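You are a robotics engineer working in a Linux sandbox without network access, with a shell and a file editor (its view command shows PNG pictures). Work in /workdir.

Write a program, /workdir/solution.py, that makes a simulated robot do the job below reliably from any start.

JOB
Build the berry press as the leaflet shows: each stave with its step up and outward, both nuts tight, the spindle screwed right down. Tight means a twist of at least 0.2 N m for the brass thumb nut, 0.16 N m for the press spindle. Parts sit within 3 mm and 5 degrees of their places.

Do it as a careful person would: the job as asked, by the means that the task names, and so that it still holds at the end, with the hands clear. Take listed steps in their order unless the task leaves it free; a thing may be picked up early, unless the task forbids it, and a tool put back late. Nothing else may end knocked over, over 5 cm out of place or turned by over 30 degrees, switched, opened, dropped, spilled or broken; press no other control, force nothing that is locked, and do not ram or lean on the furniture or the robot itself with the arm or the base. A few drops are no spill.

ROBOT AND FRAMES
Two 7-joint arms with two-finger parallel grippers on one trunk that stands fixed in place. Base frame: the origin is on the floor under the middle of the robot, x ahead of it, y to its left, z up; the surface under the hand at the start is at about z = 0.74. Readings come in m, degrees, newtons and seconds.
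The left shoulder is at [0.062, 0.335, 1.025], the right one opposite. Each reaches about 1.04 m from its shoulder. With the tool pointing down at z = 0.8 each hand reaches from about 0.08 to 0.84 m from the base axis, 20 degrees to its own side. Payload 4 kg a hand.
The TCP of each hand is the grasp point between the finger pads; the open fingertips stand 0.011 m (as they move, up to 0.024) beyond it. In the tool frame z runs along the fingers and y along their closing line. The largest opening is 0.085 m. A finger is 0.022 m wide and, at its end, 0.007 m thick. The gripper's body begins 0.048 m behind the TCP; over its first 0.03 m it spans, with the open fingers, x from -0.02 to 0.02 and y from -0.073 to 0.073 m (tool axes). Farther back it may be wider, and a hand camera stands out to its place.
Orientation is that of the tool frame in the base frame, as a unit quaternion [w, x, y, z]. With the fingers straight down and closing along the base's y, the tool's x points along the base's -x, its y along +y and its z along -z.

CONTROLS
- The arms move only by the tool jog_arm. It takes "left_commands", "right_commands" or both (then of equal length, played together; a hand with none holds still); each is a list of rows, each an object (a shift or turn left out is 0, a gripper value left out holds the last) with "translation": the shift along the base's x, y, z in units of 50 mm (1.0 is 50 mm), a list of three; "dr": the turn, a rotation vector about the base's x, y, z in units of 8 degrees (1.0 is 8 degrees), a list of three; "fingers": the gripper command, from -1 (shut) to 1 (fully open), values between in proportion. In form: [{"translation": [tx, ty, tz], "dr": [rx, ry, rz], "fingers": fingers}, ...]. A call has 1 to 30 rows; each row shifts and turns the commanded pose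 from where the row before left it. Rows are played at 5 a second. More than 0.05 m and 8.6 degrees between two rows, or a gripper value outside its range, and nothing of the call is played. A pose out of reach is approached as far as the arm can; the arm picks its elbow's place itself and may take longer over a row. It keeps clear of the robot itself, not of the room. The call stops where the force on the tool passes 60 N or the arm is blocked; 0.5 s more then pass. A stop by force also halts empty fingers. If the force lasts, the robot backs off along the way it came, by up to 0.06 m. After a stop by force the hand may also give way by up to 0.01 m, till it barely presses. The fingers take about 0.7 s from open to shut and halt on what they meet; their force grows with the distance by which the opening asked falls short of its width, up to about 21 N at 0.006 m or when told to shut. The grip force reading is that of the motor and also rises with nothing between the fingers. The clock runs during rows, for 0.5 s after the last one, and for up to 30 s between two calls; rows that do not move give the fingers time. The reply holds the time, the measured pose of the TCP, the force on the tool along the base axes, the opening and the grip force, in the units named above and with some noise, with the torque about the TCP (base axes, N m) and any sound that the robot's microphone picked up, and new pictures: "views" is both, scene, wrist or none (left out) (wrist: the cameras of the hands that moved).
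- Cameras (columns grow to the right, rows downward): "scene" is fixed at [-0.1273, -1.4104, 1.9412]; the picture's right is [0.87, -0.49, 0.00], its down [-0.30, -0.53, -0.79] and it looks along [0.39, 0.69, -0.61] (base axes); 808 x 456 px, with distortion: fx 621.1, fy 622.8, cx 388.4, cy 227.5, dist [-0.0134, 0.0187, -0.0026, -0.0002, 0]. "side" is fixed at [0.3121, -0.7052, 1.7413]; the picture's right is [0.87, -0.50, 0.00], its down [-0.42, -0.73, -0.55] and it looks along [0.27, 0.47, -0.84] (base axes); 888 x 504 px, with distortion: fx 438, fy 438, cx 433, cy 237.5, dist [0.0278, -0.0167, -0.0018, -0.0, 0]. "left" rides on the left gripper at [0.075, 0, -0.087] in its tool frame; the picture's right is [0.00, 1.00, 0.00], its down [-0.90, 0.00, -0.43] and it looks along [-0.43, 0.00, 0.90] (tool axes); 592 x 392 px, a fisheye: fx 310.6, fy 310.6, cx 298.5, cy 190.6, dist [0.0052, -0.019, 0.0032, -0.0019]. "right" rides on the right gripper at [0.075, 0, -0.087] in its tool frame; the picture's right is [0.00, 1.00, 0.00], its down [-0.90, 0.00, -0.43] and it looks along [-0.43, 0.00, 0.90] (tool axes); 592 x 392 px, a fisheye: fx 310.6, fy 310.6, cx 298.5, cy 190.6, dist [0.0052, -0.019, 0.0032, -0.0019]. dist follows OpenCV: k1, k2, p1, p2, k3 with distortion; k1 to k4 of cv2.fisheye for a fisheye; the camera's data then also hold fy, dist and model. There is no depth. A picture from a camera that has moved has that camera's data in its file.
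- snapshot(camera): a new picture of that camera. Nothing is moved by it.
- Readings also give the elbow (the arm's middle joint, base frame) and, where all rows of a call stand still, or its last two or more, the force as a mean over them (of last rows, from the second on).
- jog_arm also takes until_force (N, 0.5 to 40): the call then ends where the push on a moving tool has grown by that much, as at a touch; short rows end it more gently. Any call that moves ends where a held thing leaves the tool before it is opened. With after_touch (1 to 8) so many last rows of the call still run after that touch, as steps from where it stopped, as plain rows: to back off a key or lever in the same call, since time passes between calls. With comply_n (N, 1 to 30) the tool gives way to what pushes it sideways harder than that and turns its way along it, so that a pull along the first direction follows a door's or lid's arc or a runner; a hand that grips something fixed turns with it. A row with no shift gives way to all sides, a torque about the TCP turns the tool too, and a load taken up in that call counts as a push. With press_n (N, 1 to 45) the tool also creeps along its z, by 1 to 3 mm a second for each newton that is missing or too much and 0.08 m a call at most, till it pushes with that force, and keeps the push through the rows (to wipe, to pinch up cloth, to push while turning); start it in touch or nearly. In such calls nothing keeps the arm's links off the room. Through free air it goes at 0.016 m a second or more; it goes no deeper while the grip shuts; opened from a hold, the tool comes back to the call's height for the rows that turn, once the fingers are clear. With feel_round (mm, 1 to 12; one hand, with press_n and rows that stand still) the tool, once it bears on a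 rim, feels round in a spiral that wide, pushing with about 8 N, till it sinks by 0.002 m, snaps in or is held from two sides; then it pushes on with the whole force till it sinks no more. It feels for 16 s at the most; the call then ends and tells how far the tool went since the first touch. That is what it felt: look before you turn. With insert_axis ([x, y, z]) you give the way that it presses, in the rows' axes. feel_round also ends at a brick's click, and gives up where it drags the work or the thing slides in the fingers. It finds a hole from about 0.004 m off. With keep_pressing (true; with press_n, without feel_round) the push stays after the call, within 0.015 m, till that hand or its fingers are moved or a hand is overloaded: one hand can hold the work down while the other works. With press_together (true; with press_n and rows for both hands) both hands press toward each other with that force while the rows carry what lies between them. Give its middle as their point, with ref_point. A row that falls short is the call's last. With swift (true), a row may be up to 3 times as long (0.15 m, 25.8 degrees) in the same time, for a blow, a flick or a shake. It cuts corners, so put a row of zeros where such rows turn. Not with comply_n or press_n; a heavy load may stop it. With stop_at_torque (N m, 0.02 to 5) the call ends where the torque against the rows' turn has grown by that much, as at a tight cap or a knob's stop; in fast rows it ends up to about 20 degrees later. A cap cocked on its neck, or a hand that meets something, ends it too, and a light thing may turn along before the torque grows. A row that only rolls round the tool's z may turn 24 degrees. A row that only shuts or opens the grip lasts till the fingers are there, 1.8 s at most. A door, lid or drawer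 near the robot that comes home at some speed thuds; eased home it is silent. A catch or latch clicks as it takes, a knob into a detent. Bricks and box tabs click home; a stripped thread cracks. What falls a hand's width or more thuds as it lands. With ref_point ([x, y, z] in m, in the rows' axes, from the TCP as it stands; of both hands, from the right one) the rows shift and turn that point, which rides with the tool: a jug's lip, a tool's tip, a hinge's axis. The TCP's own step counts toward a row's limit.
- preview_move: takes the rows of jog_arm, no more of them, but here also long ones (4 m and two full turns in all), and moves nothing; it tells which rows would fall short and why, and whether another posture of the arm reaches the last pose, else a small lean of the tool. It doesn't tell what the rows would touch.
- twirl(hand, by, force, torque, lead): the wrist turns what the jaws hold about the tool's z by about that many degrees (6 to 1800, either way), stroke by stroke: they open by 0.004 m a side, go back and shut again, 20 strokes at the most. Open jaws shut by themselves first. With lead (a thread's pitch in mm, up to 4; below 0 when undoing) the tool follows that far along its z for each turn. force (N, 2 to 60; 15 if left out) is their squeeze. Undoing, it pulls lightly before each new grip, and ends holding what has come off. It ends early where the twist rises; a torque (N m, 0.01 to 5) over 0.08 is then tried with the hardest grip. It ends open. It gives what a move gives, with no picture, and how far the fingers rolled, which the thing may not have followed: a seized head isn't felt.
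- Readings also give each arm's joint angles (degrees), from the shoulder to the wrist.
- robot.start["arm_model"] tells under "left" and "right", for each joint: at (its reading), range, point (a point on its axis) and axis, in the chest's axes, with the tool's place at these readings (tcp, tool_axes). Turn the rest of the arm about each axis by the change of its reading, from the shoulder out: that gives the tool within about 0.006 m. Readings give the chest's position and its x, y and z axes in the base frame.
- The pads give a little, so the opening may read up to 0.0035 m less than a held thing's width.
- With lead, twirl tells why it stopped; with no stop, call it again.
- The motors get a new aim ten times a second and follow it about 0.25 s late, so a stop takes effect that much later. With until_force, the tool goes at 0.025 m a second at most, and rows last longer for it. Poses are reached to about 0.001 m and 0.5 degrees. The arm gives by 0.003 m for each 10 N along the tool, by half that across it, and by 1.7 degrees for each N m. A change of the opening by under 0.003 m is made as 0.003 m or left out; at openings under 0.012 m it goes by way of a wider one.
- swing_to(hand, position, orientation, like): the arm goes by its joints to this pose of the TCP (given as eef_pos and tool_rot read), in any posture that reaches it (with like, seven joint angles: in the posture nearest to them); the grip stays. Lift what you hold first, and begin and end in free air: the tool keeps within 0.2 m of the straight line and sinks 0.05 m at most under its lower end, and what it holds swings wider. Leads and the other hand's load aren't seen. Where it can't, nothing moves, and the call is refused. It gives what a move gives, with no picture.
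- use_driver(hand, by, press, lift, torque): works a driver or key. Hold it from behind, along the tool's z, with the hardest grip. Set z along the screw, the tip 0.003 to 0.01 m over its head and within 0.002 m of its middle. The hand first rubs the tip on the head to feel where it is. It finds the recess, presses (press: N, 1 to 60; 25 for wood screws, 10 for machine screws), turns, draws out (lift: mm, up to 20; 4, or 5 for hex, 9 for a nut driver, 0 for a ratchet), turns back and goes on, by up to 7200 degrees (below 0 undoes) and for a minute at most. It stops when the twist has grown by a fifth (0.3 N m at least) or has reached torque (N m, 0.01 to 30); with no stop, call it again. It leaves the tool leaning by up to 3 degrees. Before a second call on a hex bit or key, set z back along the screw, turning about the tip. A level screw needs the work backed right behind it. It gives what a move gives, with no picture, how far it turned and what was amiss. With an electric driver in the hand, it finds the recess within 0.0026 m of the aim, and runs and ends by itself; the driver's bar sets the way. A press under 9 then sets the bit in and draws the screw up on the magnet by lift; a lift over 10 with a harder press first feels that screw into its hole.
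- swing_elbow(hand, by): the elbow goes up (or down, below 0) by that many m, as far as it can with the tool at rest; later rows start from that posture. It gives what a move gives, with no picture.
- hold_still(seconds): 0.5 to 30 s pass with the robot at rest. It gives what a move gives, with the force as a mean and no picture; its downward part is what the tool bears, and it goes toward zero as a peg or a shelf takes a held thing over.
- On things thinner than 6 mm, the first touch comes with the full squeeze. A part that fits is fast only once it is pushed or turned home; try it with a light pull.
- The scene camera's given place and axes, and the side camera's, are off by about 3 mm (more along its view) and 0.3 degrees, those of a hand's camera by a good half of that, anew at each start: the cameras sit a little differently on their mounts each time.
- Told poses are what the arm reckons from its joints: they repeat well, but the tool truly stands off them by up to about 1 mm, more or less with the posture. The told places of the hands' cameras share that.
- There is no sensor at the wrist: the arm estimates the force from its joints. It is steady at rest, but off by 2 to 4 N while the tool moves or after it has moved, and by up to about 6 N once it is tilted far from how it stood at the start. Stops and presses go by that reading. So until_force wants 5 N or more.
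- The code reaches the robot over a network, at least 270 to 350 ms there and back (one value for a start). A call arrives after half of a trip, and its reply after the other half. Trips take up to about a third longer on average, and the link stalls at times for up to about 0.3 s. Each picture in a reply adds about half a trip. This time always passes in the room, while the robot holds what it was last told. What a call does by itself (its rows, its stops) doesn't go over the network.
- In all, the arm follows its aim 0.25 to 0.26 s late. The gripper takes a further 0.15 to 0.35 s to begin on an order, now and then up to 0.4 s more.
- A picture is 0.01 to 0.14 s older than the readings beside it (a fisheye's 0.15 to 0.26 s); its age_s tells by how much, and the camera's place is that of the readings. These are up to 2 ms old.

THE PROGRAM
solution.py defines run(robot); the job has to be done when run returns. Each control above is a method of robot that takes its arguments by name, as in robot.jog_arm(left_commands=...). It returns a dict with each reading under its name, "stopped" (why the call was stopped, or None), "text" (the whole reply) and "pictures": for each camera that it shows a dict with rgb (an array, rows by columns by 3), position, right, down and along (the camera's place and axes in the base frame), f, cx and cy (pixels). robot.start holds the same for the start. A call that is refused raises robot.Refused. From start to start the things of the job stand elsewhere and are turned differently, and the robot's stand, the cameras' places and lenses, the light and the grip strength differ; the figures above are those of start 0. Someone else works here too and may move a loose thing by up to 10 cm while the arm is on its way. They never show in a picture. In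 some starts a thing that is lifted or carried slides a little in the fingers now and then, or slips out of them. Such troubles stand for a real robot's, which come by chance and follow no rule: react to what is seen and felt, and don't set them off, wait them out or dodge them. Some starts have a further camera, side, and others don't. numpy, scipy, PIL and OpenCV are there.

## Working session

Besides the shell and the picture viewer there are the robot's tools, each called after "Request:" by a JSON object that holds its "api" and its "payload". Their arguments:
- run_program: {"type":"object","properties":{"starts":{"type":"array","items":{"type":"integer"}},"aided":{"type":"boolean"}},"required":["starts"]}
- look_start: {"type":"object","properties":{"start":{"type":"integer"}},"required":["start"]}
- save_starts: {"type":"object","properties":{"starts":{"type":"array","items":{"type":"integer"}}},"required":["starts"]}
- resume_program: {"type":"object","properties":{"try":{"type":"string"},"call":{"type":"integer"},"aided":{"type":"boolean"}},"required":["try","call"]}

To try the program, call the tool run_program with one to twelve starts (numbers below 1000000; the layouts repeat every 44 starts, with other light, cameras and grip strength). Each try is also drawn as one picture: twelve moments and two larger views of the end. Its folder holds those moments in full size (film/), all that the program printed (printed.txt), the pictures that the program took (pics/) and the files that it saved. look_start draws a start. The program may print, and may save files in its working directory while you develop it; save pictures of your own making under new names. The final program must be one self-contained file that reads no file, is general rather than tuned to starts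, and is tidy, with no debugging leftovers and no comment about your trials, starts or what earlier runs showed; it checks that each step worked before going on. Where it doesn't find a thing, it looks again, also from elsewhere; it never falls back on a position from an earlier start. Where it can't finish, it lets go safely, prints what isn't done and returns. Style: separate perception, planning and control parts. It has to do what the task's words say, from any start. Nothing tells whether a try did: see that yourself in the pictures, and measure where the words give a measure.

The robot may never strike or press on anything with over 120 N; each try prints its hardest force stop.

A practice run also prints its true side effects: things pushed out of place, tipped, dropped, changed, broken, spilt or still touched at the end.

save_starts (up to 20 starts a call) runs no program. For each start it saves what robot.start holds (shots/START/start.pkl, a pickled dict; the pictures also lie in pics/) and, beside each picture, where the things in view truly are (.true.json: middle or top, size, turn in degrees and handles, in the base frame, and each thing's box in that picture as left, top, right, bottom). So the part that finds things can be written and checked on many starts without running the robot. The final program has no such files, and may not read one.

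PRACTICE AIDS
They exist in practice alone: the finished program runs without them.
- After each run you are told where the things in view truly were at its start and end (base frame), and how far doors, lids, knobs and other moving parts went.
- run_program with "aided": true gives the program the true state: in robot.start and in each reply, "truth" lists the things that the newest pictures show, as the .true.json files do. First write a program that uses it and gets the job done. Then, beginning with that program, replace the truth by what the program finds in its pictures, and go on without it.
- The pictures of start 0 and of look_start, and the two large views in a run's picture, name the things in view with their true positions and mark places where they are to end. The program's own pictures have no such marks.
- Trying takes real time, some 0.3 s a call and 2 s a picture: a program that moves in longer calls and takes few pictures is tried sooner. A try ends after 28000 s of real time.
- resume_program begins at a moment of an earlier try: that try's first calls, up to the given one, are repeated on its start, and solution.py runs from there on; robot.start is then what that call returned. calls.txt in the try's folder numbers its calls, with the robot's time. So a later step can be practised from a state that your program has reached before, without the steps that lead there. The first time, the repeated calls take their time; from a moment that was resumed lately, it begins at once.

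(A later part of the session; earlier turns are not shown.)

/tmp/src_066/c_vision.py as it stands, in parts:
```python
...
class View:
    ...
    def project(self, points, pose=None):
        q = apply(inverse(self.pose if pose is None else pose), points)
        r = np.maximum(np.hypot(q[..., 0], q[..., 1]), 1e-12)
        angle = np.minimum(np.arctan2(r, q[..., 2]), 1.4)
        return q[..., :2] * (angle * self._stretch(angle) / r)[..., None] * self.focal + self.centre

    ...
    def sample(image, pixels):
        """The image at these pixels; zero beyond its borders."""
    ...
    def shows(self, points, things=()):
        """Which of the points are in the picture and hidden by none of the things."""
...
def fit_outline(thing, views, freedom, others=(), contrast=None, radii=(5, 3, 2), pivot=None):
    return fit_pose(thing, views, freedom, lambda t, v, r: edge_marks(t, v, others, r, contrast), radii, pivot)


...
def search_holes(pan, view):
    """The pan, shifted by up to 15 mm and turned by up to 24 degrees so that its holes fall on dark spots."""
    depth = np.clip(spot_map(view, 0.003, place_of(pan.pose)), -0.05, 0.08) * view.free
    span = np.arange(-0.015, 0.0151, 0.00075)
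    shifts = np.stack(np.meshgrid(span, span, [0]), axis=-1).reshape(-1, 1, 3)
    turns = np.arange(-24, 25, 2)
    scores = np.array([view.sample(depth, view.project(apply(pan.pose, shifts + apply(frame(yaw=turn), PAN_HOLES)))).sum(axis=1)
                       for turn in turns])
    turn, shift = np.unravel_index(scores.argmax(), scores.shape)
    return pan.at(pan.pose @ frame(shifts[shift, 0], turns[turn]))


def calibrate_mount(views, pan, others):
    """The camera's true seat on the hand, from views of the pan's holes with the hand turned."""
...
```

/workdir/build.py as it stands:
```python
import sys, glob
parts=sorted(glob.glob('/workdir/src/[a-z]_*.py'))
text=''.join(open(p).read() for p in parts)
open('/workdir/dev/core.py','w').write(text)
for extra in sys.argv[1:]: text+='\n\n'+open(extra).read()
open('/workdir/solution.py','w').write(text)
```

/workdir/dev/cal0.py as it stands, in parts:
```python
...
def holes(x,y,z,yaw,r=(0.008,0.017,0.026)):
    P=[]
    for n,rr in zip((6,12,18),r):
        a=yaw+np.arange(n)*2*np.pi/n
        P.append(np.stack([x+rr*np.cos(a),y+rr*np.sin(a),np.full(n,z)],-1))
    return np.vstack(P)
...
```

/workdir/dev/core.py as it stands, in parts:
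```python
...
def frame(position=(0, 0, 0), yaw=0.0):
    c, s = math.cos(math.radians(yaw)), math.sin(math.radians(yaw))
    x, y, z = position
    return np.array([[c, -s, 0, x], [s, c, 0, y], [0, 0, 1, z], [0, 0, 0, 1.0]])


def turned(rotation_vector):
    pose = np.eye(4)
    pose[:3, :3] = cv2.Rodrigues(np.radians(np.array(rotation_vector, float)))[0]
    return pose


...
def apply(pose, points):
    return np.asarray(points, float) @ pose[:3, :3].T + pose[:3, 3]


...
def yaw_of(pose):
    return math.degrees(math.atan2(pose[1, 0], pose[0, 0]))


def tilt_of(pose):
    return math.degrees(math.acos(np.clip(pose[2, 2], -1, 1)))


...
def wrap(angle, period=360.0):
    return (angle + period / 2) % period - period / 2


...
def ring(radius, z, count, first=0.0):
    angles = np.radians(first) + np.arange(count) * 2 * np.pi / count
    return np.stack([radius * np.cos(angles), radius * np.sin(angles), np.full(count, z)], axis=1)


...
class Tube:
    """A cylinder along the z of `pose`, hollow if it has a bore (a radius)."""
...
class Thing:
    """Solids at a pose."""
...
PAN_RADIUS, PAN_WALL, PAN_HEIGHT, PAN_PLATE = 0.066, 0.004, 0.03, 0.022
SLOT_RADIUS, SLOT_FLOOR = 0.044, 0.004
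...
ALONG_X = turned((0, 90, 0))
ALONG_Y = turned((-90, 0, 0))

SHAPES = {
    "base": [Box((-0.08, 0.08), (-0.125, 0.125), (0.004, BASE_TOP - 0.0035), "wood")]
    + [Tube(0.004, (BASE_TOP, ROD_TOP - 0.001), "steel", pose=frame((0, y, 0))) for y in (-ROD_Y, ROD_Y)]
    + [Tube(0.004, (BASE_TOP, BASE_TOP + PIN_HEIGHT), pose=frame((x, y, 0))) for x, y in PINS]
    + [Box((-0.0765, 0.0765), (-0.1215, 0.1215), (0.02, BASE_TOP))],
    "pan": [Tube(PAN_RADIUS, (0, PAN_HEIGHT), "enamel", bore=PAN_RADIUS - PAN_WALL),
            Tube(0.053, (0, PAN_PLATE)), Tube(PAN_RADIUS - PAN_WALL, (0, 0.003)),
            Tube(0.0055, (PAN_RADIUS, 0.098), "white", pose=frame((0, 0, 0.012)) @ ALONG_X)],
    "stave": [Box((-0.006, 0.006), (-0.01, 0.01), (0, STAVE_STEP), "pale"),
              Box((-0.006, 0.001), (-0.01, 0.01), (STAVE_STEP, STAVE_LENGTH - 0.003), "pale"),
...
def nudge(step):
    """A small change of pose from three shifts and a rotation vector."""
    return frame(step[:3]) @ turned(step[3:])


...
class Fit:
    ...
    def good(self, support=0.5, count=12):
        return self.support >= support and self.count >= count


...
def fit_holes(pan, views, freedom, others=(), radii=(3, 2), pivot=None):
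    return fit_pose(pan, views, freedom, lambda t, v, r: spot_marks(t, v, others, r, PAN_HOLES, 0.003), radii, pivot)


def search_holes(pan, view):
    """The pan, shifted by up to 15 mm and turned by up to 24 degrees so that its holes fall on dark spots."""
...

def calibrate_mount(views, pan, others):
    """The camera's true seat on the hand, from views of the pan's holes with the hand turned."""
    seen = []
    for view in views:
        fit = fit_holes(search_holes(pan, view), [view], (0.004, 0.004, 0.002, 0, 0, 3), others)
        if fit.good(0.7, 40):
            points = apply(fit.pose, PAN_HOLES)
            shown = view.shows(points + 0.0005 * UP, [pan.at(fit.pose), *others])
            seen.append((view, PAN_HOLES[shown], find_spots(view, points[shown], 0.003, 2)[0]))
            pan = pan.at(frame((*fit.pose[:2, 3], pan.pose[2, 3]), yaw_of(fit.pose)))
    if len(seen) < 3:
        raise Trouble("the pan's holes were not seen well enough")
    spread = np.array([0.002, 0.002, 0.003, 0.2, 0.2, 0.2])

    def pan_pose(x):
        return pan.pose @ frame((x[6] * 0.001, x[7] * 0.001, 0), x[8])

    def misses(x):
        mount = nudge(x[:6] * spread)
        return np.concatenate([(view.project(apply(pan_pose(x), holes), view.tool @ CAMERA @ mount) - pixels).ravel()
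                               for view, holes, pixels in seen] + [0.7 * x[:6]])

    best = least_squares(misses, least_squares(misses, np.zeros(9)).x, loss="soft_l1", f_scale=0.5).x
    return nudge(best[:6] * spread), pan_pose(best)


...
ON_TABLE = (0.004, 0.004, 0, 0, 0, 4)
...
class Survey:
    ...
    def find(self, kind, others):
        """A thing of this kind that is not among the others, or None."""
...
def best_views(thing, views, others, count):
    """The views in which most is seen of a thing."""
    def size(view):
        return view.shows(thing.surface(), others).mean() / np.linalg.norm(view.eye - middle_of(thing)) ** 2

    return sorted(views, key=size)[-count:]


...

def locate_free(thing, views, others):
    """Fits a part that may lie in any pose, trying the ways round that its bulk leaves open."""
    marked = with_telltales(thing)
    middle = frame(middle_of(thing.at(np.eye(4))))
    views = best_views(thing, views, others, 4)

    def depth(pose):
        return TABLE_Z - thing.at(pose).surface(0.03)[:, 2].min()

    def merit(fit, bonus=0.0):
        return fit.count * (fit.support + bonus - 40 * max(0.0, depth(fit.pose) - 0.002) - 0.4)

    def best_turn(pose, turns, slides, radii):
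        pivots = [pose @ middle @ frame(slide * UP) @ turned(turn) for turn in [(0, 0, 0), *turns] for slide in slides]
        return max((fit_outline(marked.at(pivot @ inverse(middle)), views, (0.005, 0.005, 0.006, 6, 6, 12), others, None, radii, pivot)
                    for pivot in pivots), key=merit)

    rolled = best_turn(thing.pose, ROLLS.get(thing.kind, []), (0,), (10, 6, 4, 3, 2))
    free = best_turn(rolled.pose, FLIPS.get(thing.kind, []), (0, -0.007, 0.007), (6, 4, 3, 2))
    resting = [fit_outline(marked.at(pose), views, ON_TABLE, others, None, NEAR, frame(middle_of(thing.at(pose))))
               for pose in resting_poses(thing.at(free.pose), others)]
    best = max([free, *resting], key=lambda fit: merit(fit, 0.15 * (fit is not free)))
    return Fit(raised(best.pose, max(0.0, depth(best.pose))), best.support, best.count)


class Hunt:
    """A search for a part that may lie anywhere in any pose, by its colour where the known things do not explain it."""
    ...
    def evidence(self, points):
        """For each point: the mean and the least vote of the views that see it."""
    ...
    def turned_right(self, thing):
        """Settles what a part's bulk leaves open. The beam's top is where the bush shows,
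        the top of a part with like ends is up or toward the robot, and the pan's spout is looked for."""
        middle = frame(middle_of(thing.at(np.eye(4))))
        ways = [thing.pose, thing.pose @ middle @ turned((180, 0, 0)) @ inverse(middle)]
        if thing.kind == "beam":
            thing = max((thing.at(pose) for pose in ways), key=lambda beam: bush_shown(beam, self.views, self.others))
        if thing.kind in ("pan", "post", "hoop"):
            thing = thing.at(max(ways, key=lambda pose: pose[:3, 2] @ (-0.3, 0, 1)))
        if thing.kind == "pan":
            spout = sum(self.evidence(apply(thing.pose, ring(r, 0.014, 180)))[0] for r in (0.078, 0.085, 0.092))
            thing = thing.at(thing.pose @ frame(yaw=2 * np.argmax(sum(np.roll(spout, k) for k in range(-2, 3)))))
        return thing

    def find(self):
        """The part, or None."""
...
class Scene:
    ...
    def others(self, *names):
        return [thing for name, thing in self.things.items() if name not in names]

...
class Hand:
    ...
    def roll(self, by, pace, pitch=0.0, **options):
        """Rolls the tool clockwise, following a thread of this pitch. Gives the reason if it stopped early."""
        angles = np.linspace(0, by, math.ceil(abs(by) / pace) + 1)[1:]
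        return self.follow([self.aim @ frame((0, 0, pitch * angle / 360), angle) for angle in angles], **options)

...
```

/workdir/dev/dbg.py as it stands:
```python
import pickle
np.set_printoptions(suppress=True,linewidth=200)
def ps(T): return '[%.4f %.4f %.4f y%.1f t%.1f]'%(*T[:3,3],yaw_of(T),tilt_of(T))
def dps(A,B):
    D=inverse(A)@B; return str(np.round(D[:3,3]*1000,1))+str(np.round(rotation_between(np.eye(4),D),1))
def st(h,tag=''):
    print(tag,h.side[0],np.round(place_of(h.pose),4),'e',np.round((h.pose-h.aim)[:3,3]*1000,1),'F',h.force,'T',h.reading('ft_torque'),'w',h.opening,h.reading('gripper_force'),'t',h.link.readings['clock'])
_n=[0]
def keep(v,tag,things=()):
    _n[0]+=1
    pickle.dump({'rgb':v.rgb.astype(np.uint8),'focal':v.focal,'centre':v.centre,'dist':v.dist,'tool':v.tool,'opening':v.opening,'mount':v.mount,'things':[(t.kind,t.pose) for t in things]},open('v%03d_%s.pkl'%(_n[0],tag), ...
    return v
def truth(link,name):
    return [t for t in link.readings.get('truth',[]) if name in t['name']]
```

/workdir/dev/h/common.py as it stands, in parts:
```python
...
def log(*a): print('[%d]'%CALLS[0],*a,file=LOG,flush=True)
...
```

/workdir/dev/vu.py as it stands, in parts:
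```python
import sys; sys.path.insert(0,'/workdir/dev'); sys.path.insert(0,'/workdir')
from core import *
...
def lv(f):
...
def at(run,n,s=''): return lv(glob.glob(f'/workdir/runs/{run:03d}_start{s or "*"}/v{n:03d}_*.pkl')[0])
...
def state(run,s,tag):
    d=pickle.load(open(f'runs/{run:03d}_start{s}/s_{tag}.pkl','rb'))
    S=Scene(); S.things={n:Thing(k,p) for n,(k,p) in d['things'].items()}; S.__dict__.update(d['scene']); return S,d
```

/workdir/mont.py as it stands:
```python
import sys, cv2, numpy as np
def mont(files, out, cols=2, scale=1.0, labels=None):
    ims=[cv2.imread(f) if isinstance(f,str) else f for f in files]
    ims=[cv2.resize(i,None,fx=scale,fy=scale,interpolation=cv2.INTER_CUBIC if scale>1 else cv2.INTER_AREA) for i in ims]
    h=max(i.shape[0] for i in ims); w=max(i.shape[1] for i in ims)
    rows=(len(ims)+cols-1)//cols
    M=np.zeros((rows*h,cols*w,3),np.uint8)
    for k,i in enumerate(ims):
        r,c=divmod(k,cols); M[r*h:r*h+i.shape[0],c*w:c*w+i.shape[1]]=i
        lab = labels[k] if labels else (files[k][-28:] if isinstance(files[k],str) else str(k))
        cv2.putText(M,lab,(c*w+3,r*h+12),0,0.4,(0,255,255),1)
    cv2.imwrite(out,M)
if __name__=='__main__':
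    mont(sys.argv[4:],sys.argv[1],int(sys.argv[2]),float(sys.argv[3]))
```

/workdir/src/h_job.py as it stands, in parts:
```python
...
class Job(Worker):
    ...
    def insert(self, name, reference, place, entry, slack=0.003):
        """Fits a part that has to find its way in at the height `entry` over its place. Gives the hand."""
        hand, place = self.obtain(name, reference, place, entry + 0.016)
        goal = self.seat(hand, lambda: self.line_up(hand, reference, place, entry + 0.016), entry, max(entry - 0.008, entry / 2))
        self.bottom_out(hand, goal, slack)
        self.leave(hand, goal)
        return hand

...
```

```bash
cd /workdir; sed -n '1,/^def fit_holes/p' src/c_vision.py
```

```text
# =====================================================================================
# Perception
# =====================================================================================

CAMERA = frame((0.075, 0, -0.087)) @ turned((0, -25.5, 0)) @ frame(yaw=90)
WARM = np.array([0.7, 0.2, -0.7])
GREEN = np.array([-0.55, 0.6, -0.55])
BRIGHT = np.array([0.58, 0.58, 0.58])
# A thread makes an outline ragged, so that only this share of it can be found.
SMOOTH_SHARE = {"spindle": 0.7}


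class View:
    """One picture of a hand's fisheye camera, with the hand's pose at that moment."""

    def __init__(self, picture, tcp, opening, mount=np.eye(4)):
        self.rgb = np.asarray(picture["rgb"], np.float32)
        self.focal = np.array([picture["f"], picture.get("fy", picture["f"])])
        self.centre = np.array([picture["cx"], picture["cy"]])
        self.dist = np.asarray(picture["dist"], float)
        u, _, vt = np.linalg.svd(np.array([picture["right"], picture["down"], picture["along"]]).T)
        self.tool = frame(tcp)
        self.tool[:3, :3] = u @ vt @ CAMERA[:3, :3].T
        self.opening, self.mount = opening, mount
        self._free = None

    @property
    def pose(self):
        return self.tool @ CAMERA @ self.mount

    @property
    def eye(self):
        return place_of(self.pose)

    def _stretch(self, angle):
        square = angle * angle
        k = self.dist
        return 1 + square * (k[0] + square * (k[1] + square * (k[2] + square * k[3])))

    def project(self, points, pose=None):
        q = apply(inverse(self.pose if pose is None else pose), points)
        r = np.maximum(np.hypot(q[..., 0], q[..., 1]), 1e-12)
        angle = np.minimum(np.arctan2(r, q[..., 2]), 1.4)
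        return q[..., :2] * (angle * self._stretch(angle) / r)[..., None] * self.focal + self.centre

    def rays(self, pixels):
        flat = (np.asarray(pixels, float) - self.centre) / self.focal
        r = np.maximum(np.linalg.norm(flat, axis=-1), 1e-12)
        angle = r
        for _ in range(6):
            angle = r / self._stretch(np.minimum(angle, 1.4))
        local = np.concatenate([flat * (np.sin(angle) / r)[..., None], np.cos(angle)[..., None]], axis=-1)
        return local @ self.pose[:3, :3].T

    def on_level(self, pixels, z):
        rays = self.rays(pixels)
        return self.eye + rays * ((z - self.eye[2]) / np.minimum(rays[..., 2], -1e-3))[..., None]

    @property
    def free(self):
        """1 where the picture shows the room, 0 on the own fingers and beyond the lens."""
        if self._free is None:
            height, width = self.rgb.shape[:2]
            covered = np.ones((height, width), np.uint8)
            cv2.circle(covered, tuple(int(c) for c in self.centre), int(1.04 * self.focal[0]), 0, -1)
            solids = gripper(self.tool, self.opening).solids
            for group in (solids[:1], solids[1:4], solids[4:5], solids[5:8]):
                self.blot(covered, np.vstack([apply(self.tool @ s.pose, s.surface(0.02)) for s in group]))
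            covered[int(self.centre[1] + 0.53 * self.focal[1]):] = 1
            self._free = 1 - cv2.dilate(covered, np.ones((5, 5), np.uint8)).astype(np.float32)
        return self._free

    def silhouette(self, thing):
        covered = np.zeros(self.rgb.shape[:2], np.uint8)
        for solid in thing.solids:
            self.blot(covered, apply(thing.pose @ solid.pose, solid.surface(0.01)))
        return cv2.dilate(covered, np.ones((3, 3), np.uint8))

    def blot(self, mask, points):
        """Marks the convex hull of these points in a mask of the picture's size."""
        cv2.fillConvexPoly(mask, cv2.convexHull(np.round(self.project(points)).astype(np.int32)), 1)

    @staticmethod
    def sample(image, pixels):
        """The image at these pixels; zero beyond its borders."""
        pixels = np.asarray(pixels, np.float32)
        count = pixels[..., 0].size
        grid = np.zeros((max(1, -(-count // 1024)) * 1024, 2), np.float32)
        grid[:count] = pixels.reshape(-1, 2)
        values = cv2.remap(image, grid.reshape(-1, 1024, 2), None, cv2.INTER_LINEAR)
        return values.reshape(-1, *image.shape[2:])[:count].reshape(pixels.shape[:-1] + image.shape[2:])

    def shows(self, points, things=()):
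        """Which of the points are in the picture and hidden by none of the things."""
        seen = self.sample(self.free, self.project(points)) > 0.99
        sight = points - self.eye
        short = 1 - 0.001 / np.linalg.norm(sight, axis=1)
        for thing in things:
            seen &= thing.entries(self.eye, sight).min(axis=0) > short
        return seen


def nudge(step):
    """A small change of pose from three shifts and a rotation vector."""
    return frame(step[:3]) @ turned(step[3:])


def visible_outline(thing, view, others):
    """Points on the thing's silhouette, about one for every two pixels of it, with their image normals pointing inward."""
    spacing = max(0.0012, 0.007 * np.linalg.norm(place_of(thing.pose) - view.eye))
    points, normals = [np.zeros((0, 3))], [np.zeros((0, 2))]
    for solid in thing.solids:
        place = thing.pose @ solid.pose
        rows = solid.outline(apply(inverse(place), view.eye), spacing) if solid.paint else []
        if not len(rows):
            continue
        point = apply(place, rows[:, 0])
        tangent, inward = rows[:, 1] @ place[:3, :3].T, rows[:, 2] @ place[:3, :3].T
        keep = view.shows(point - 0.0002 * inward, [thing, *others])
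        behind = thing.entries(view.eye, point - 0.0006 * inward - view.eye)
        for other, entry in zip(thing.solids, behind):
            if other is not solid and other.paint == solid.paint:
                keep &= ~np.isfinite(entry)
        pixel = view.project(point)
        along = view.project(point + 0.1 * spacing * tangent) - pixel
        normal = unit(np.stack([-along[:, 1], along[:, 0]], axis=1))
        normal *= np.where(np.sum(normal * (view.project(point + 1e-4 * inward) - pixel), axis=1) < 0, -1, 1)[:, None]
        counts = np.diff(np.cumsum(keep * np.minimum(2, 5 * np.linalg.norm(along, axis=1))).round(), prepend=0).astype(int)
        points.append(point.repeat(counts, axis=0))
        normals.append(normal.repeat(counts, axis=0))
    return np.vstack(points), np.vstack(normals)


def find_edges(view, pixels, normals, radius, contrast):
    """The strongest colour step along each normal: its offset in pixels and its strength."""
    offsets = np.arange(-radius - 1.5, radius + 1.75, 0.5)
    line = pixels[:, None] + offsets[None, :, None] * normals[:, None]
    along = np.stack([normals[:, 1], -normals[:, 0]], axis=1)[:, None]
    profile = sum(view.sample(view.rgb, line + t * along) for t in (-1, 0, 1)) / 3
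    change = profile[:, 4:] + profile[:, 3:-1] - profile[:, 1:-3] - profile[:, :-4]
    strength = np.linalg.norm(change, axis=2) / 2
    if contrast is not None:
        strength *= np.clip(3 * (change @ contrast) / (2 * strength + 1e-6), 0, 1)
    free = view.sample(view.free, line) > 0.99
    strength *= free[:, 4:] & free[:, :-4]
    offsets = offsets[2:-2]
    inner = strength[:, 1:-1]
    peaks = inner * ((inner >= strength[:, :-2]) & (inner > strength[:, 2:]))
    best = np.argmax(np.sqrt(peaks) * np.exp(-0.3 * (offsets[1:-1] / radius) ** 2), axis=1)
    rows = np.arange(len(pixels))
    a, b, c = strength[rows, best], strength[rows, best + 1], strength[rows, best + 2]
    fine = np.clip(0.5 * (a - c) / np.minimum(a - 2 * b + c, -1e-6), -0.5, 0.5)
    return offsets[best + 1] + 0.5 * fine, peaks[rows, best]


def spot_map(view, size, place):
    """How much each pixel looks like the middle of a dark spot of this size near the place."""
    sigma = max(0.9, 0.3 * view.focal[0] * size / np.linalg.norm(place - view.eye))
    grey = np.log(view.rgb.mean(axis=2) + 8)
    return cv2.GaussianBlur(grey, (0, 0), 2.2 * sigma) - cv2.GaussianBlur(grey, (0, 0), sigma)


def find_spots(view, points, size, radius):
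    """The pixel of a dark spot of this size near each point, and how distinct it is."""
    depth = spot_map(view, size, points.mean(axis=0))
    span = np.arange(-radius - 1, radius + 2)
    window = np.round(view.project(points))[:, None, None] + np.stack(np.meshgrid(span, span), axis=-1)
    values = view.sample(depth, window)
    rows = np.arange(len(points))
    i, j = np.unravel_index(values[:, 1:-1, 1:-1].reshape(len(points), -1).argmax(axis=1), (len(span) - 2,) * 2)
    i, j = i + 1, j + 1
    top = values[rows, i, j]
    fine, is_peak = [], np.ones(len(points), bool)
    for a, c in ((values[rows, i, j - 1], values[rows, i, j + 1]), (values[rows, i - 1, j], values[rows, i + 1, j])):
        fine.append(np.clip(0.5 * (a - c) / np.minimum(a - 2 * top + c, -1e-6), -0.5, 0.5))
        is_peak &= (top >= a) & (top >= c)
    return window[rows, i, j] + np.stack(fine, axis=1), top * is_peak


class Fit:
    """A fitted pose; support is the share of the expected marks that were found in their places."""

    def __init__(self, pose, support, count):
        self.pose, self.support, self.count = pose, support, count

    def good(self, support=0.5, count=12):
        return self.support >= support and self.count >= count


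def edge_marks(thing, view, others, radius, contrast):
    points, normals = visible_outline(thing, view, others)
    if not len(points):
        return points, normals, normals, np.zeros(0)
    pixels = view.project(points)
    offset, strength = find_edges(view, pixels, normals, radius, contrast)
    return points, pixels + offset[:, None] * normals, normals, np.clip((strength - 6) / 18, 0, 1)


def spot_marks(thing, view, others, radius, spots, size):
    points = apply(thing.pose, spots)
    points = points[view.shows(points + 0.0005 * thing.pose[:3, 2], [thing, *others])]
    if not len(points):
        return points, np.zeros((0, 2)), np.zeros((0, 2)), np.zeros(0)
    pixels, depth = find_spots(view, points, size, int(math.ceil(radius)))
    normals = np.repeat(np.eye(2), len(points), axis=0)
    return np.tile(points, (2, 1)), np.tile(pixels, (2, 1)), normals, np.tile(np.clip((depth - 0.015) / 0.03, 0, 1), 2)


def fit_pose(thing, views, freedom, marks, radii=(5, 3, 2), pivot=None):
    """Moves the thing till its marks lie where the pictures show them.

    `marks(thing, view, radius)` gives points, the pixels found for them, the directions in
    which these count, and weights. `freedom` is how far the thing may be expected to shift
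    and turn, along and about the axes of `pivot`.
    """
    pivot = thing.pose if pivot is None else pivot
    freedom, back = np.array(freedom, float), inverse(pivot)
    free, state = np.flatnonzero(freedom), np.zeros(6)
    support, count = 0.0, 0

    def motion(values):
        return pivot @ nudge(values * freedom) @ back

    for radius in radii:
        now = motion(state)
        found = [marks(thing.at(now @ thing.pose), view, radius) for view in views]
        weights = np.concatenate([f[3] for f in found])
        count = len(weights)
        if count < 4:
            break

        def misses(values):
            move = motion(values) @ inverse(now)
            return np.concatenate([np.sum((view.project(apply(move, points)) - pixels) * normals, axis=1)
                                   for view, (points, pixels, normals, _) in zip(views, found)])

        for scale in (0.6 * radius, 0.4 * radius, 0.25 * radius, 0.25 * radius):
            miss = misses(state)
            slopes = np.stack([(misses(state + 1e-3 * np.eye(6)[k]) - miss) / 1e-3 for k in free], axis=1)
            weighted = slopes * (weights / (1 + (miss / scale) ** 2) ** 2)[:, None]
            state[free] -= np.linalg.solve(weighted.T @ slopes + np.eye(len(free)), weighted.T @ miss + state[free])
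        support = float(np.mean((np.abs(misses(state)) < 1.0) & (weights > 0.2)))
    return Fit(motion(state) @ thing.pose, support / SMOOTH_SHARE.get(thing.kind, 1), count)


def fit_outline(thing, views, freedom, others=(), contrast=None, radii=(5, 3, 2), pivot=None):
    return fit_pose(thing, views, freedom, lambda t, v, r: edge_marks(t, v, others, r, contrast), radii, pivot)


def fit_holes(pan, views, freedom, others=(), radii=(3, 2), pivot=None):
```

```bash
cd /workdir; sed -i 's/turned by up to 24 degrees so that/turned by up to 30 degrees so that/; s/turns = np.arange(-24, 25, 2)/turns = np.arange(-30, 31, 2)/' src/c_vision.py; python3 build.py; cat > /tmp/e3.py <<'EOF'
from vu import *
import re,time
def num(f): return int(os.path.basename(f)[1:].split('_')[0])
def scores(pan,views,others):
    W=[];S=[]
    for k in range(6):
        pose=pan.pose@frame(yaw=60*k)
        webs=apply(pose,ring(SLOT_RADIUS,PAN_PLATE+.0005,10,18))
        shown=np.concatenate([v.sample(v.rgb,v.project(webs[v.shows(webs,[pan.at(pose),*others])])) for v in views])
        W.append(np.log(shown+8).mean())
        f=fit_outline(Thing('pan',pose,SHAPES['pan'][3:]),views,(0.001,0.001,0,0,0,0),[Thing('pan',pose,SHAPES['pan'][:1]),*others],None,(3,2))
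        S.append((f.support,f.count))
    return np.array(W)-max(W),S
for d in sorted(glob.glob('runs/06[3568]_start*')):
    fs=sorted(glob.glob(d+'/v*.pkl'),key=num)
    vs=[lv(f) for f in fs[10:13]]
    T=[t for t in vs[-1].things if t.kind=='pan']
    if not T or len({os.path.basename(f)[-5] for f in fs[10:13]})>1: print(d,'skip'); continue
    O=[t for t in vs[-1].things if t.kind!='pan']
    try: m,p=calibrate_mount(vs,T[0],O)
    except Trouble as e: print(d,e); continue
    for v in vs: v.mount=m
    W,S=scores(T[0].at(p),vs,O)
    print(d[5:],'%.0f'%wrap(yaw_of(p)-yaw_of(T[0].pose)),np.round(W,2),' '.join('%.2f/%d'%s for s in S))
EOF
cd dev; PYTHONPATH=$PYTHONPATH:. timeout 550 python3 /tmp/e3.py
```

```text
063_start1 0 [ 0.   -1.75 -1.85  0.   -1.75 -1.85] 0.63/107 0.12/85 0.02/107 0.00/133 0.02/125 0.01/113
063_start13 -0 [-0.   -1.58 -1.6   0.   -1.58 -1.6 ] 0.64/106 0.00/116 0.00/130 0.00/130 0.00/123 0.01/113
063_start16 -0 [ 0.   -1.64 -1.7   0.   -1.64 -1.7 ] 0.66/105 0.09/116 0.13/126 0.02/132 0.05/125 0.03/113
063_start18 -0 [ 0.   -1.55 -1.56  0.   -1.55 -1.56] 0.61/107 0.00/114 0.04/112 0.01/132 0.04/124 0.02/115
063_start21 -4 [ 0.   -1.54 -1.5   0.   -1.54 -1.5 ] 0.60/105 0.02/117 0.11/109 0.00/131 0.07/124 0.02/113
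063_start22 1 [ 0.   -1.4  -1.34 -0.   -1.4  -1.34] 0.66/131 0.03/125 0.03/110 0.00/108 0.01/113 0.02/131
063_start24 3 [-0.   -1.56 -1.63  0.   -1.56 -1.63] 0.70/106 0.00/119 0.00/130 0.01/129 0.01/121 0.01/111
063_start25 1 [-0.   -1.5  -1.53  0.   -1.5  -1.53] 0.74/107 0.00/111 0.00/131 0.00/131 0.02/119 0.00/111
063_start26 -1 [-0.   -1.57 -1.58  0.   -1.57 -1.58] 0.65/107 0.01/115 0.00/128 0.02/132 0.04/125 0.01/113
063_start27 -8 [ 0.   -1.32 -1.27 -0.   -1.32 -1.27] 0.56/133 0.14/129 0.00/108 0.00/106 0.00/119 0.02/130
063_start29 0 [ 0.   -1.45 -1.46 -0.   -1.45 -1.46] 0.55/127 0.00/118 0.01/111 0.00/112 0.00/113 0.00/129
063_start30 1 [ 0.   -1.34 -1.28  0.   -1.34 -1.28] 0.69/123 0.00/121 0.00/117 0.00/115 0.02/120 0.02/124
065_start55 -0 [ 0.   -1.65 -1.68  0.   -1.65 -1.68] 0.62/120 0.01/132 0.04/128 0.03/116 0.01/109 0.01/114
066_start44 -2 [ 0.   -1.67 -1.64 -0.   -1.67 -1.64] 0.62/105 0.02/117 0.02/131 0.00/129 0.01/115 0.00/111
066_start46 0 [ 0.   -1.74 -1.77 -0.   -1.74 -1.77] 0.67/106 0.00/117 0.00/130 0.00/130 0.00/123 0.00/113
066_start47 0 [ 0.   -1.36 -1.29  0.   -1.36 -1.29] 0.59/135 0.00/125 0.00/112 0.02/105 0.00/116 0.00/129
066_start48 1 [ 0.   -1.5  -1.55 -0.   -1.5  -1.55] 0.64/108 0.00/110 0.02/110 0.00/128 0.00/131 0.02/121
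066_start49 -1 [ 0.   -1.68 -1.68  0.   -1.68 -1.68] 0.69/105 0.00/114 0.00/127 0.00/131 0.00/126 0.00/116
066_start50 0 [ 0.   -1.72 -1.75  0.   -1.72 -1.75] 0.84/105 0.05/117 0.02/130 0.05/129 0.06/123 0.04/113
066_start51 0 [ 0.   -1.75 -1.73  0.   -1.75 -1.73] 0.66/108 0.01/109 0.00/131 0.00/131 0.00/113 0.03/111
066_start52 -3 [ 0.   -1.66 -1.71  0.   -1.66 -1.71] 0.62/105 0.14/108 0.11/129 0.03/129 0.02/124 0.00/113
066_start53 -1 [-0.   -1.77 -1.83  0.   -1.77 -1.83] 0.60/105 0.04/112 0.01/131 0.00/131 0.02/122 0.00/111
066_start54 -0 [ 0.   -1.78 -1.82  0.   -1.78 -1.82] 0.63/104 0.00/115 0.08/128 0.00/132 0.01/124 0.00/113
runs/066_start56 the pan's holes were not seen well enough
066_start58 -0 [-0.   -1.76 -1.83  0.   -1.76 -1.83] 0.67/102 0.13/115 0.00/128 0.00/133 0.05/125 0.01/113
068_start59 -0 [-0.   -1.41 -1.36  0.   -1.41 -1.36] 0.56/124 0.00/120 0.00/117 0.00/115 0.00/119 0.00/123
068_start61 0 [ 0.   -1.93 -1.91  0.   -1.93 -1.91] 0.65/104 0.12/112 0.00/125 0.12/133 0.02/128 0.00/116
068_start63 1 [-0.   -1.63 -1.7   0.   -1.63 -1.7 ] 0.69/105 0.05/115 0.05/128 0.00/132 0.05/124 0.04/114
068_start64 0 [ 0.   -1.48 -1.33  0.   -1.48 -1.33] 0.61/130 0.06/123 0.00/108 0.00/107 0.00/119 0.00/130
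068_start66 0 [-0.   -1.32 -1.16  0.   -1.32 -1.16] 0.57/131 0.06/122 0.02/110 0.00/108 0.01/116 0.00/130
068_start67 0 [ 0.   -1.56 -1.6  -0.   -1.56 -1.6 ] 0.52/104 0.00/115 0.01/128 0.00/133 0.01/125 0.00/113
068_start71 0 [-0.   -1.32 -1.24  0.   -1.32 -1.24] 0.66/130 0.01/123 0.00/108 0.00/106 0.00/119 0.01/130
068_start72 0 [ 0.   -1.64 -1.65  0.   -1.64 -1.65] 0.49/129 0.01/124 0.01/114 0.01/109 0.02/115 0.01/128
068_start75 -30 [-1.61 -0.   -1.62 -1.61  0.   -1.62] 0.00/128 0.79/115 0.14/107 0.03/113 0.00/124 0.00/132
068_start88 -0 [ 0.   -1.59 -1.55  0.   -1.59 -1.55] 0.74/105 0.00/117 0.00/130 0.00/130 0.00/123 0.01/113
068_start91 -0 [ 0.   -1.36 -1.22  0.   -1.36 -1.22] 0.59/135 0.01/123 0.00/110 0.00/105 0.00/115 0.00/127
068_start92 -0 [-0.   -1.67 -1.68  0.   -1.67 -1.68] 0.54/108 0.00/109 0.00/109 0.00/129 0.00/131 0.01/121
```

```bash
cd /workdir; cat > /tmp/ed2.py <<'EOF'
import sys; sys.path.insert(0,'/workdir/dev'); from ed import *
sub('b','''            Tube(0.053, (0, PAN_PLATE)), Tube(PAN_RADIUS - PAN_WALL, (0, 0.003)),
            Tube(0.0055, (PAN_RADIUS, 0.098), "white", pose=frame((0, 0, 0.012)) @ ALONG_X)],
''','''            Tube(0.053, (0, PAN_PLATE)), Tube(PAN_RADIUS - PAN_WALL, (0, 0.003)), SPOUT],
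''')
sub('b','''ALONG_Y = turned((-90, 0, 0))
''','''ALONG_Y = turned((-90, 0, 0))
SPOUT = Tube(0.0055, (PAN_RADIUS, 0.098), "white", pose=frame((0, 0, 0.012)) @ ALONG_X)
''')
sub('c','''def calibrate_mount(views, pan, others):
    """The camera's true seat on the hand, from views of the pan's holes with the hand turned."""
''','''def turned_by_spout(pan, views, others):
    """The pan's holes look alike every 60 degrees. Its spout and the bright webs between its slots tell its true pose."""
    def merit(turn):
        pose = pan.pose @ frame(yaw=turn)
        hiding, webs = [pan.at(pose), *others], apply(pose, ring(SLOT_RADIUS, PAN_PLATE + 0.0005, 10, 18))
        colours = np.vstack([view.sample(view.rgb, view.project(webs))[view.shows(webs, hiding)] for view in views])
        spout = fit_outline(Thing("pan", pose, [SPOUT]), views, (0.001, 0.001, 0, 0, 0, 0), hiding, None, (3, 2))
        return np.log(colours + 8).sum() / (colours.size + 1) + 2 * spout.support - abs(turn) / 500

    return pan.pose @ frame(yaw=max(range(-120, 181, 60), key=merit))


def calibrate_mount(views, pan, others):
    """The camera's true seat on the hand and the pan's pose, from views of its holes with the hand turned."""
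''')
sub('c','''    return nudge(best[:6] * spread), pan_pose(best)''','''    for view in views:
        view.mount = nudge(best[:6] * spread)
    return views[0].mount, turned_by_spout(pan.at(pan_pose(best)), views, others)''')
sub('d','''def locate_free(thing, views, others):''','''def pan_by_holes(pan, views, others):
    """The pose of the empty pan, however it may lean, if the views are close enough to show its holes."""
    views = best_views(pan, views, others, 3)
    freedom = ON_TABLE if tilt_of(pan.pose) < 0.5 else (0.003, 0.003, 0.003, 4, 4, 4)
    fit = fit_holes(search_holes(pan, views[-1]), views, freedom, others, (5, 4, 3, 2))
    return turned_by_spout(pan.at(fit.pose), views, others) if fit.good(0.6) else pan.pose


def locate_free(thing, views, others):''')
sub('d','''            spout = sum(self.evidence(apply(thing.pose, ring(r, 0.014, 180)))[0] for r in (0.078, 0.085, 0.092))
            thing = thing.at(thing.pose @ frame(yaw=2 * np.argmax(sum(np.roll(spout, k) for k in range(-2, 3)))))
''','''            thing = thing.at(pan_by_holes(thing, self.views, self.others))
''')
EOF
python3 /tmp/ed2.py; python3 build.py; cat > /tmp/e3.py <<'EOF'
from vu import *
import re,time
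def num(f): return int(os.path.basename(f)[1:].split('_')[0])
for d in sorted(glob.glob('runs/06[68]_start*'))[int(sys.argv[1])::2]:
    if d.endswith(('56','75')) : continue
    fs=sorted(glob.glob(d+'/v*.pkl'),key=num)
    sc,st_=state(int(d[5:8]),int(d.split('start')[1]),'0')
    vs=[lv(f) for f in fs[:13]]
    for v,f in zip(vs,fs): v.mount=st_['hands']['left' if f[-5]=='l' else 'right']['mount']
    out=[]
    for V in (vs[:10],vs):
        t0=time.time(); r=Hunt(V,'pan',sc.others('pan'),sc.table).find()
        out.append('NONE' if r is None else dps(sc['pan'].pose,r.pose)+' %.0fs'%(time.time()-t0))
    print(d[5:],*out,flush=True)
EOF
cd dev; export OMP_NUM_THREADS=1; (PYTHONPATH=$PYTHONPATH:. timeout 560 python3 /tmp/e3.py 0 > /tmp/o0 2>&1 &  PYTHONPATH=$PYTHONPATH:. timeout 560 python3 /tmp/e3.py 1 > /tmp/o1 2>&1; wait); cat /tmp/o0 /tmp/o1
```

```text
066_start44 [-0.5 -0.6  0. ][0.  0.  0.1] 10s [ 0.1 -0.2  0. ][ 0.2 -0.2 -0.1] 12s
066_start47 [-0.8 -0.4  0.2][-0.2 -0.2  0.2] 9s [-0.7  0.6  0.1][ 0.1 -0.3  0.1] 11s
066_start49 [-1.5 -1.1  1.3][-1.4  1.1 -0. ] 9s [ 0.2 -0.1  0.1][-0.1 -0.5 -0.1] 11s
066_start51 [-0.9  2.   0.1][ 0.6 -0.1  0. ] 10s [-0.1  1.   0. ][0.3 0.  0.1] 11s
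066_start53 [-1.1  0.2 -0.3][-0.   0.1 -0. ] 10s [-0.7  0.1  0. ][-0.2 -0.2 -0. ] 12s
068_start59 [-1.3 -0.6  0. ][ 0.  0. -0.] 10s [-0.3 -0.6  0.1][-0.2 -0.   0. ] 12s
068_start63 [0.4 2.1 0.5][ 0.7  0.9 -0.1] 9s [0.8 1.9 0.1][-0.4  0.1 -0.2] 12s
068_start66 [-0.1  0.2  0.4][-0.2 -0.  -0.1] 9s [0.5 0.2 0.1][ 0.5 -0.3 -0.1] 10s
068_start71 [ 0.5  0.  -0.6][-0.6  0.6 -0. ] 9s [1.  1.  0.1][ 0.9 -0.2 -0.1] 11s
068_start91 [0.7 1.2 0.4][ 1.   0.5 -0.1] 9s [0.7 0.7 0.1][-0.4 -0.3 -0.2] 11s
066_start46 [-0.4 -0.   0. ][0.2 0.5 0. ] 9s [-0.1  0.1  0. ][0.3 0.  0.1] 11s
066_start48 [ 1.2 -1.3  0.1][-0.1 -0.2  0. ] 9s [ 0.8 -0.6  0. ][-0.5  0.1 -0.1] 12s
066_start50 [-2.1  0.7 -0.2][-0.1 -0.   0.3] 10s [-0.6  0.7  0.1][-0.4 -1.3  0.1] 12s
066_start52 [-0.8 -1.8  1.1][-1.7  0.5  0.2] 9s [-0.2 -0.7  0.1][0.1 0.5 0.2] 12s
066_start54 [0.3 0.7 0.2][0.8 0.3 0. ] 9s [0.8 0.3 0. ][0.4 0.1 0.2] 11s
066_start58 [-1.4 -0.2  0.1][-0.   0.4  0.1] 9s [-0.4 -0.7  0.1][-0.2 -0.2  0.3] 11s
068_start61 [ 0.6 -2.8  1.7][1.4 0.1 0.2] 9s [-1.2 -0.9  0.1][ 0.4 -0.8  0. ] 11s
068_start64 [-1.2 -0.9 -0.2][0.5 0.6 0.2] 10s [-0.  -0.2  0.1][ 0.5 -0.1  0.1] 11s
068_start67 [-1.2 -1.1  1.3][-0.6  0.7  0.1] 8s [-0.5 -0.2  0.1][0.1 0.5 0. ] 11s
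068_start72 [ 0.8 -0.6  0.2][-0.7 -0.7 -0. ] 9s [-0.1 -0.5  0.1][-0.1 -0.5  0.1] 11s
068_start88 [ 0.7 -2.1  0.1][-0.9  0.8  0.3] 9s [ 0.9 -0.6  0.1][0.5 0.3 0.1] 11s
068_start92 [-1.  -1.9  0.6][-0.8  0.3  0.2] 9s [-0.5 -0.3  0.1][-0.6  0.4  0.1] 11s
```

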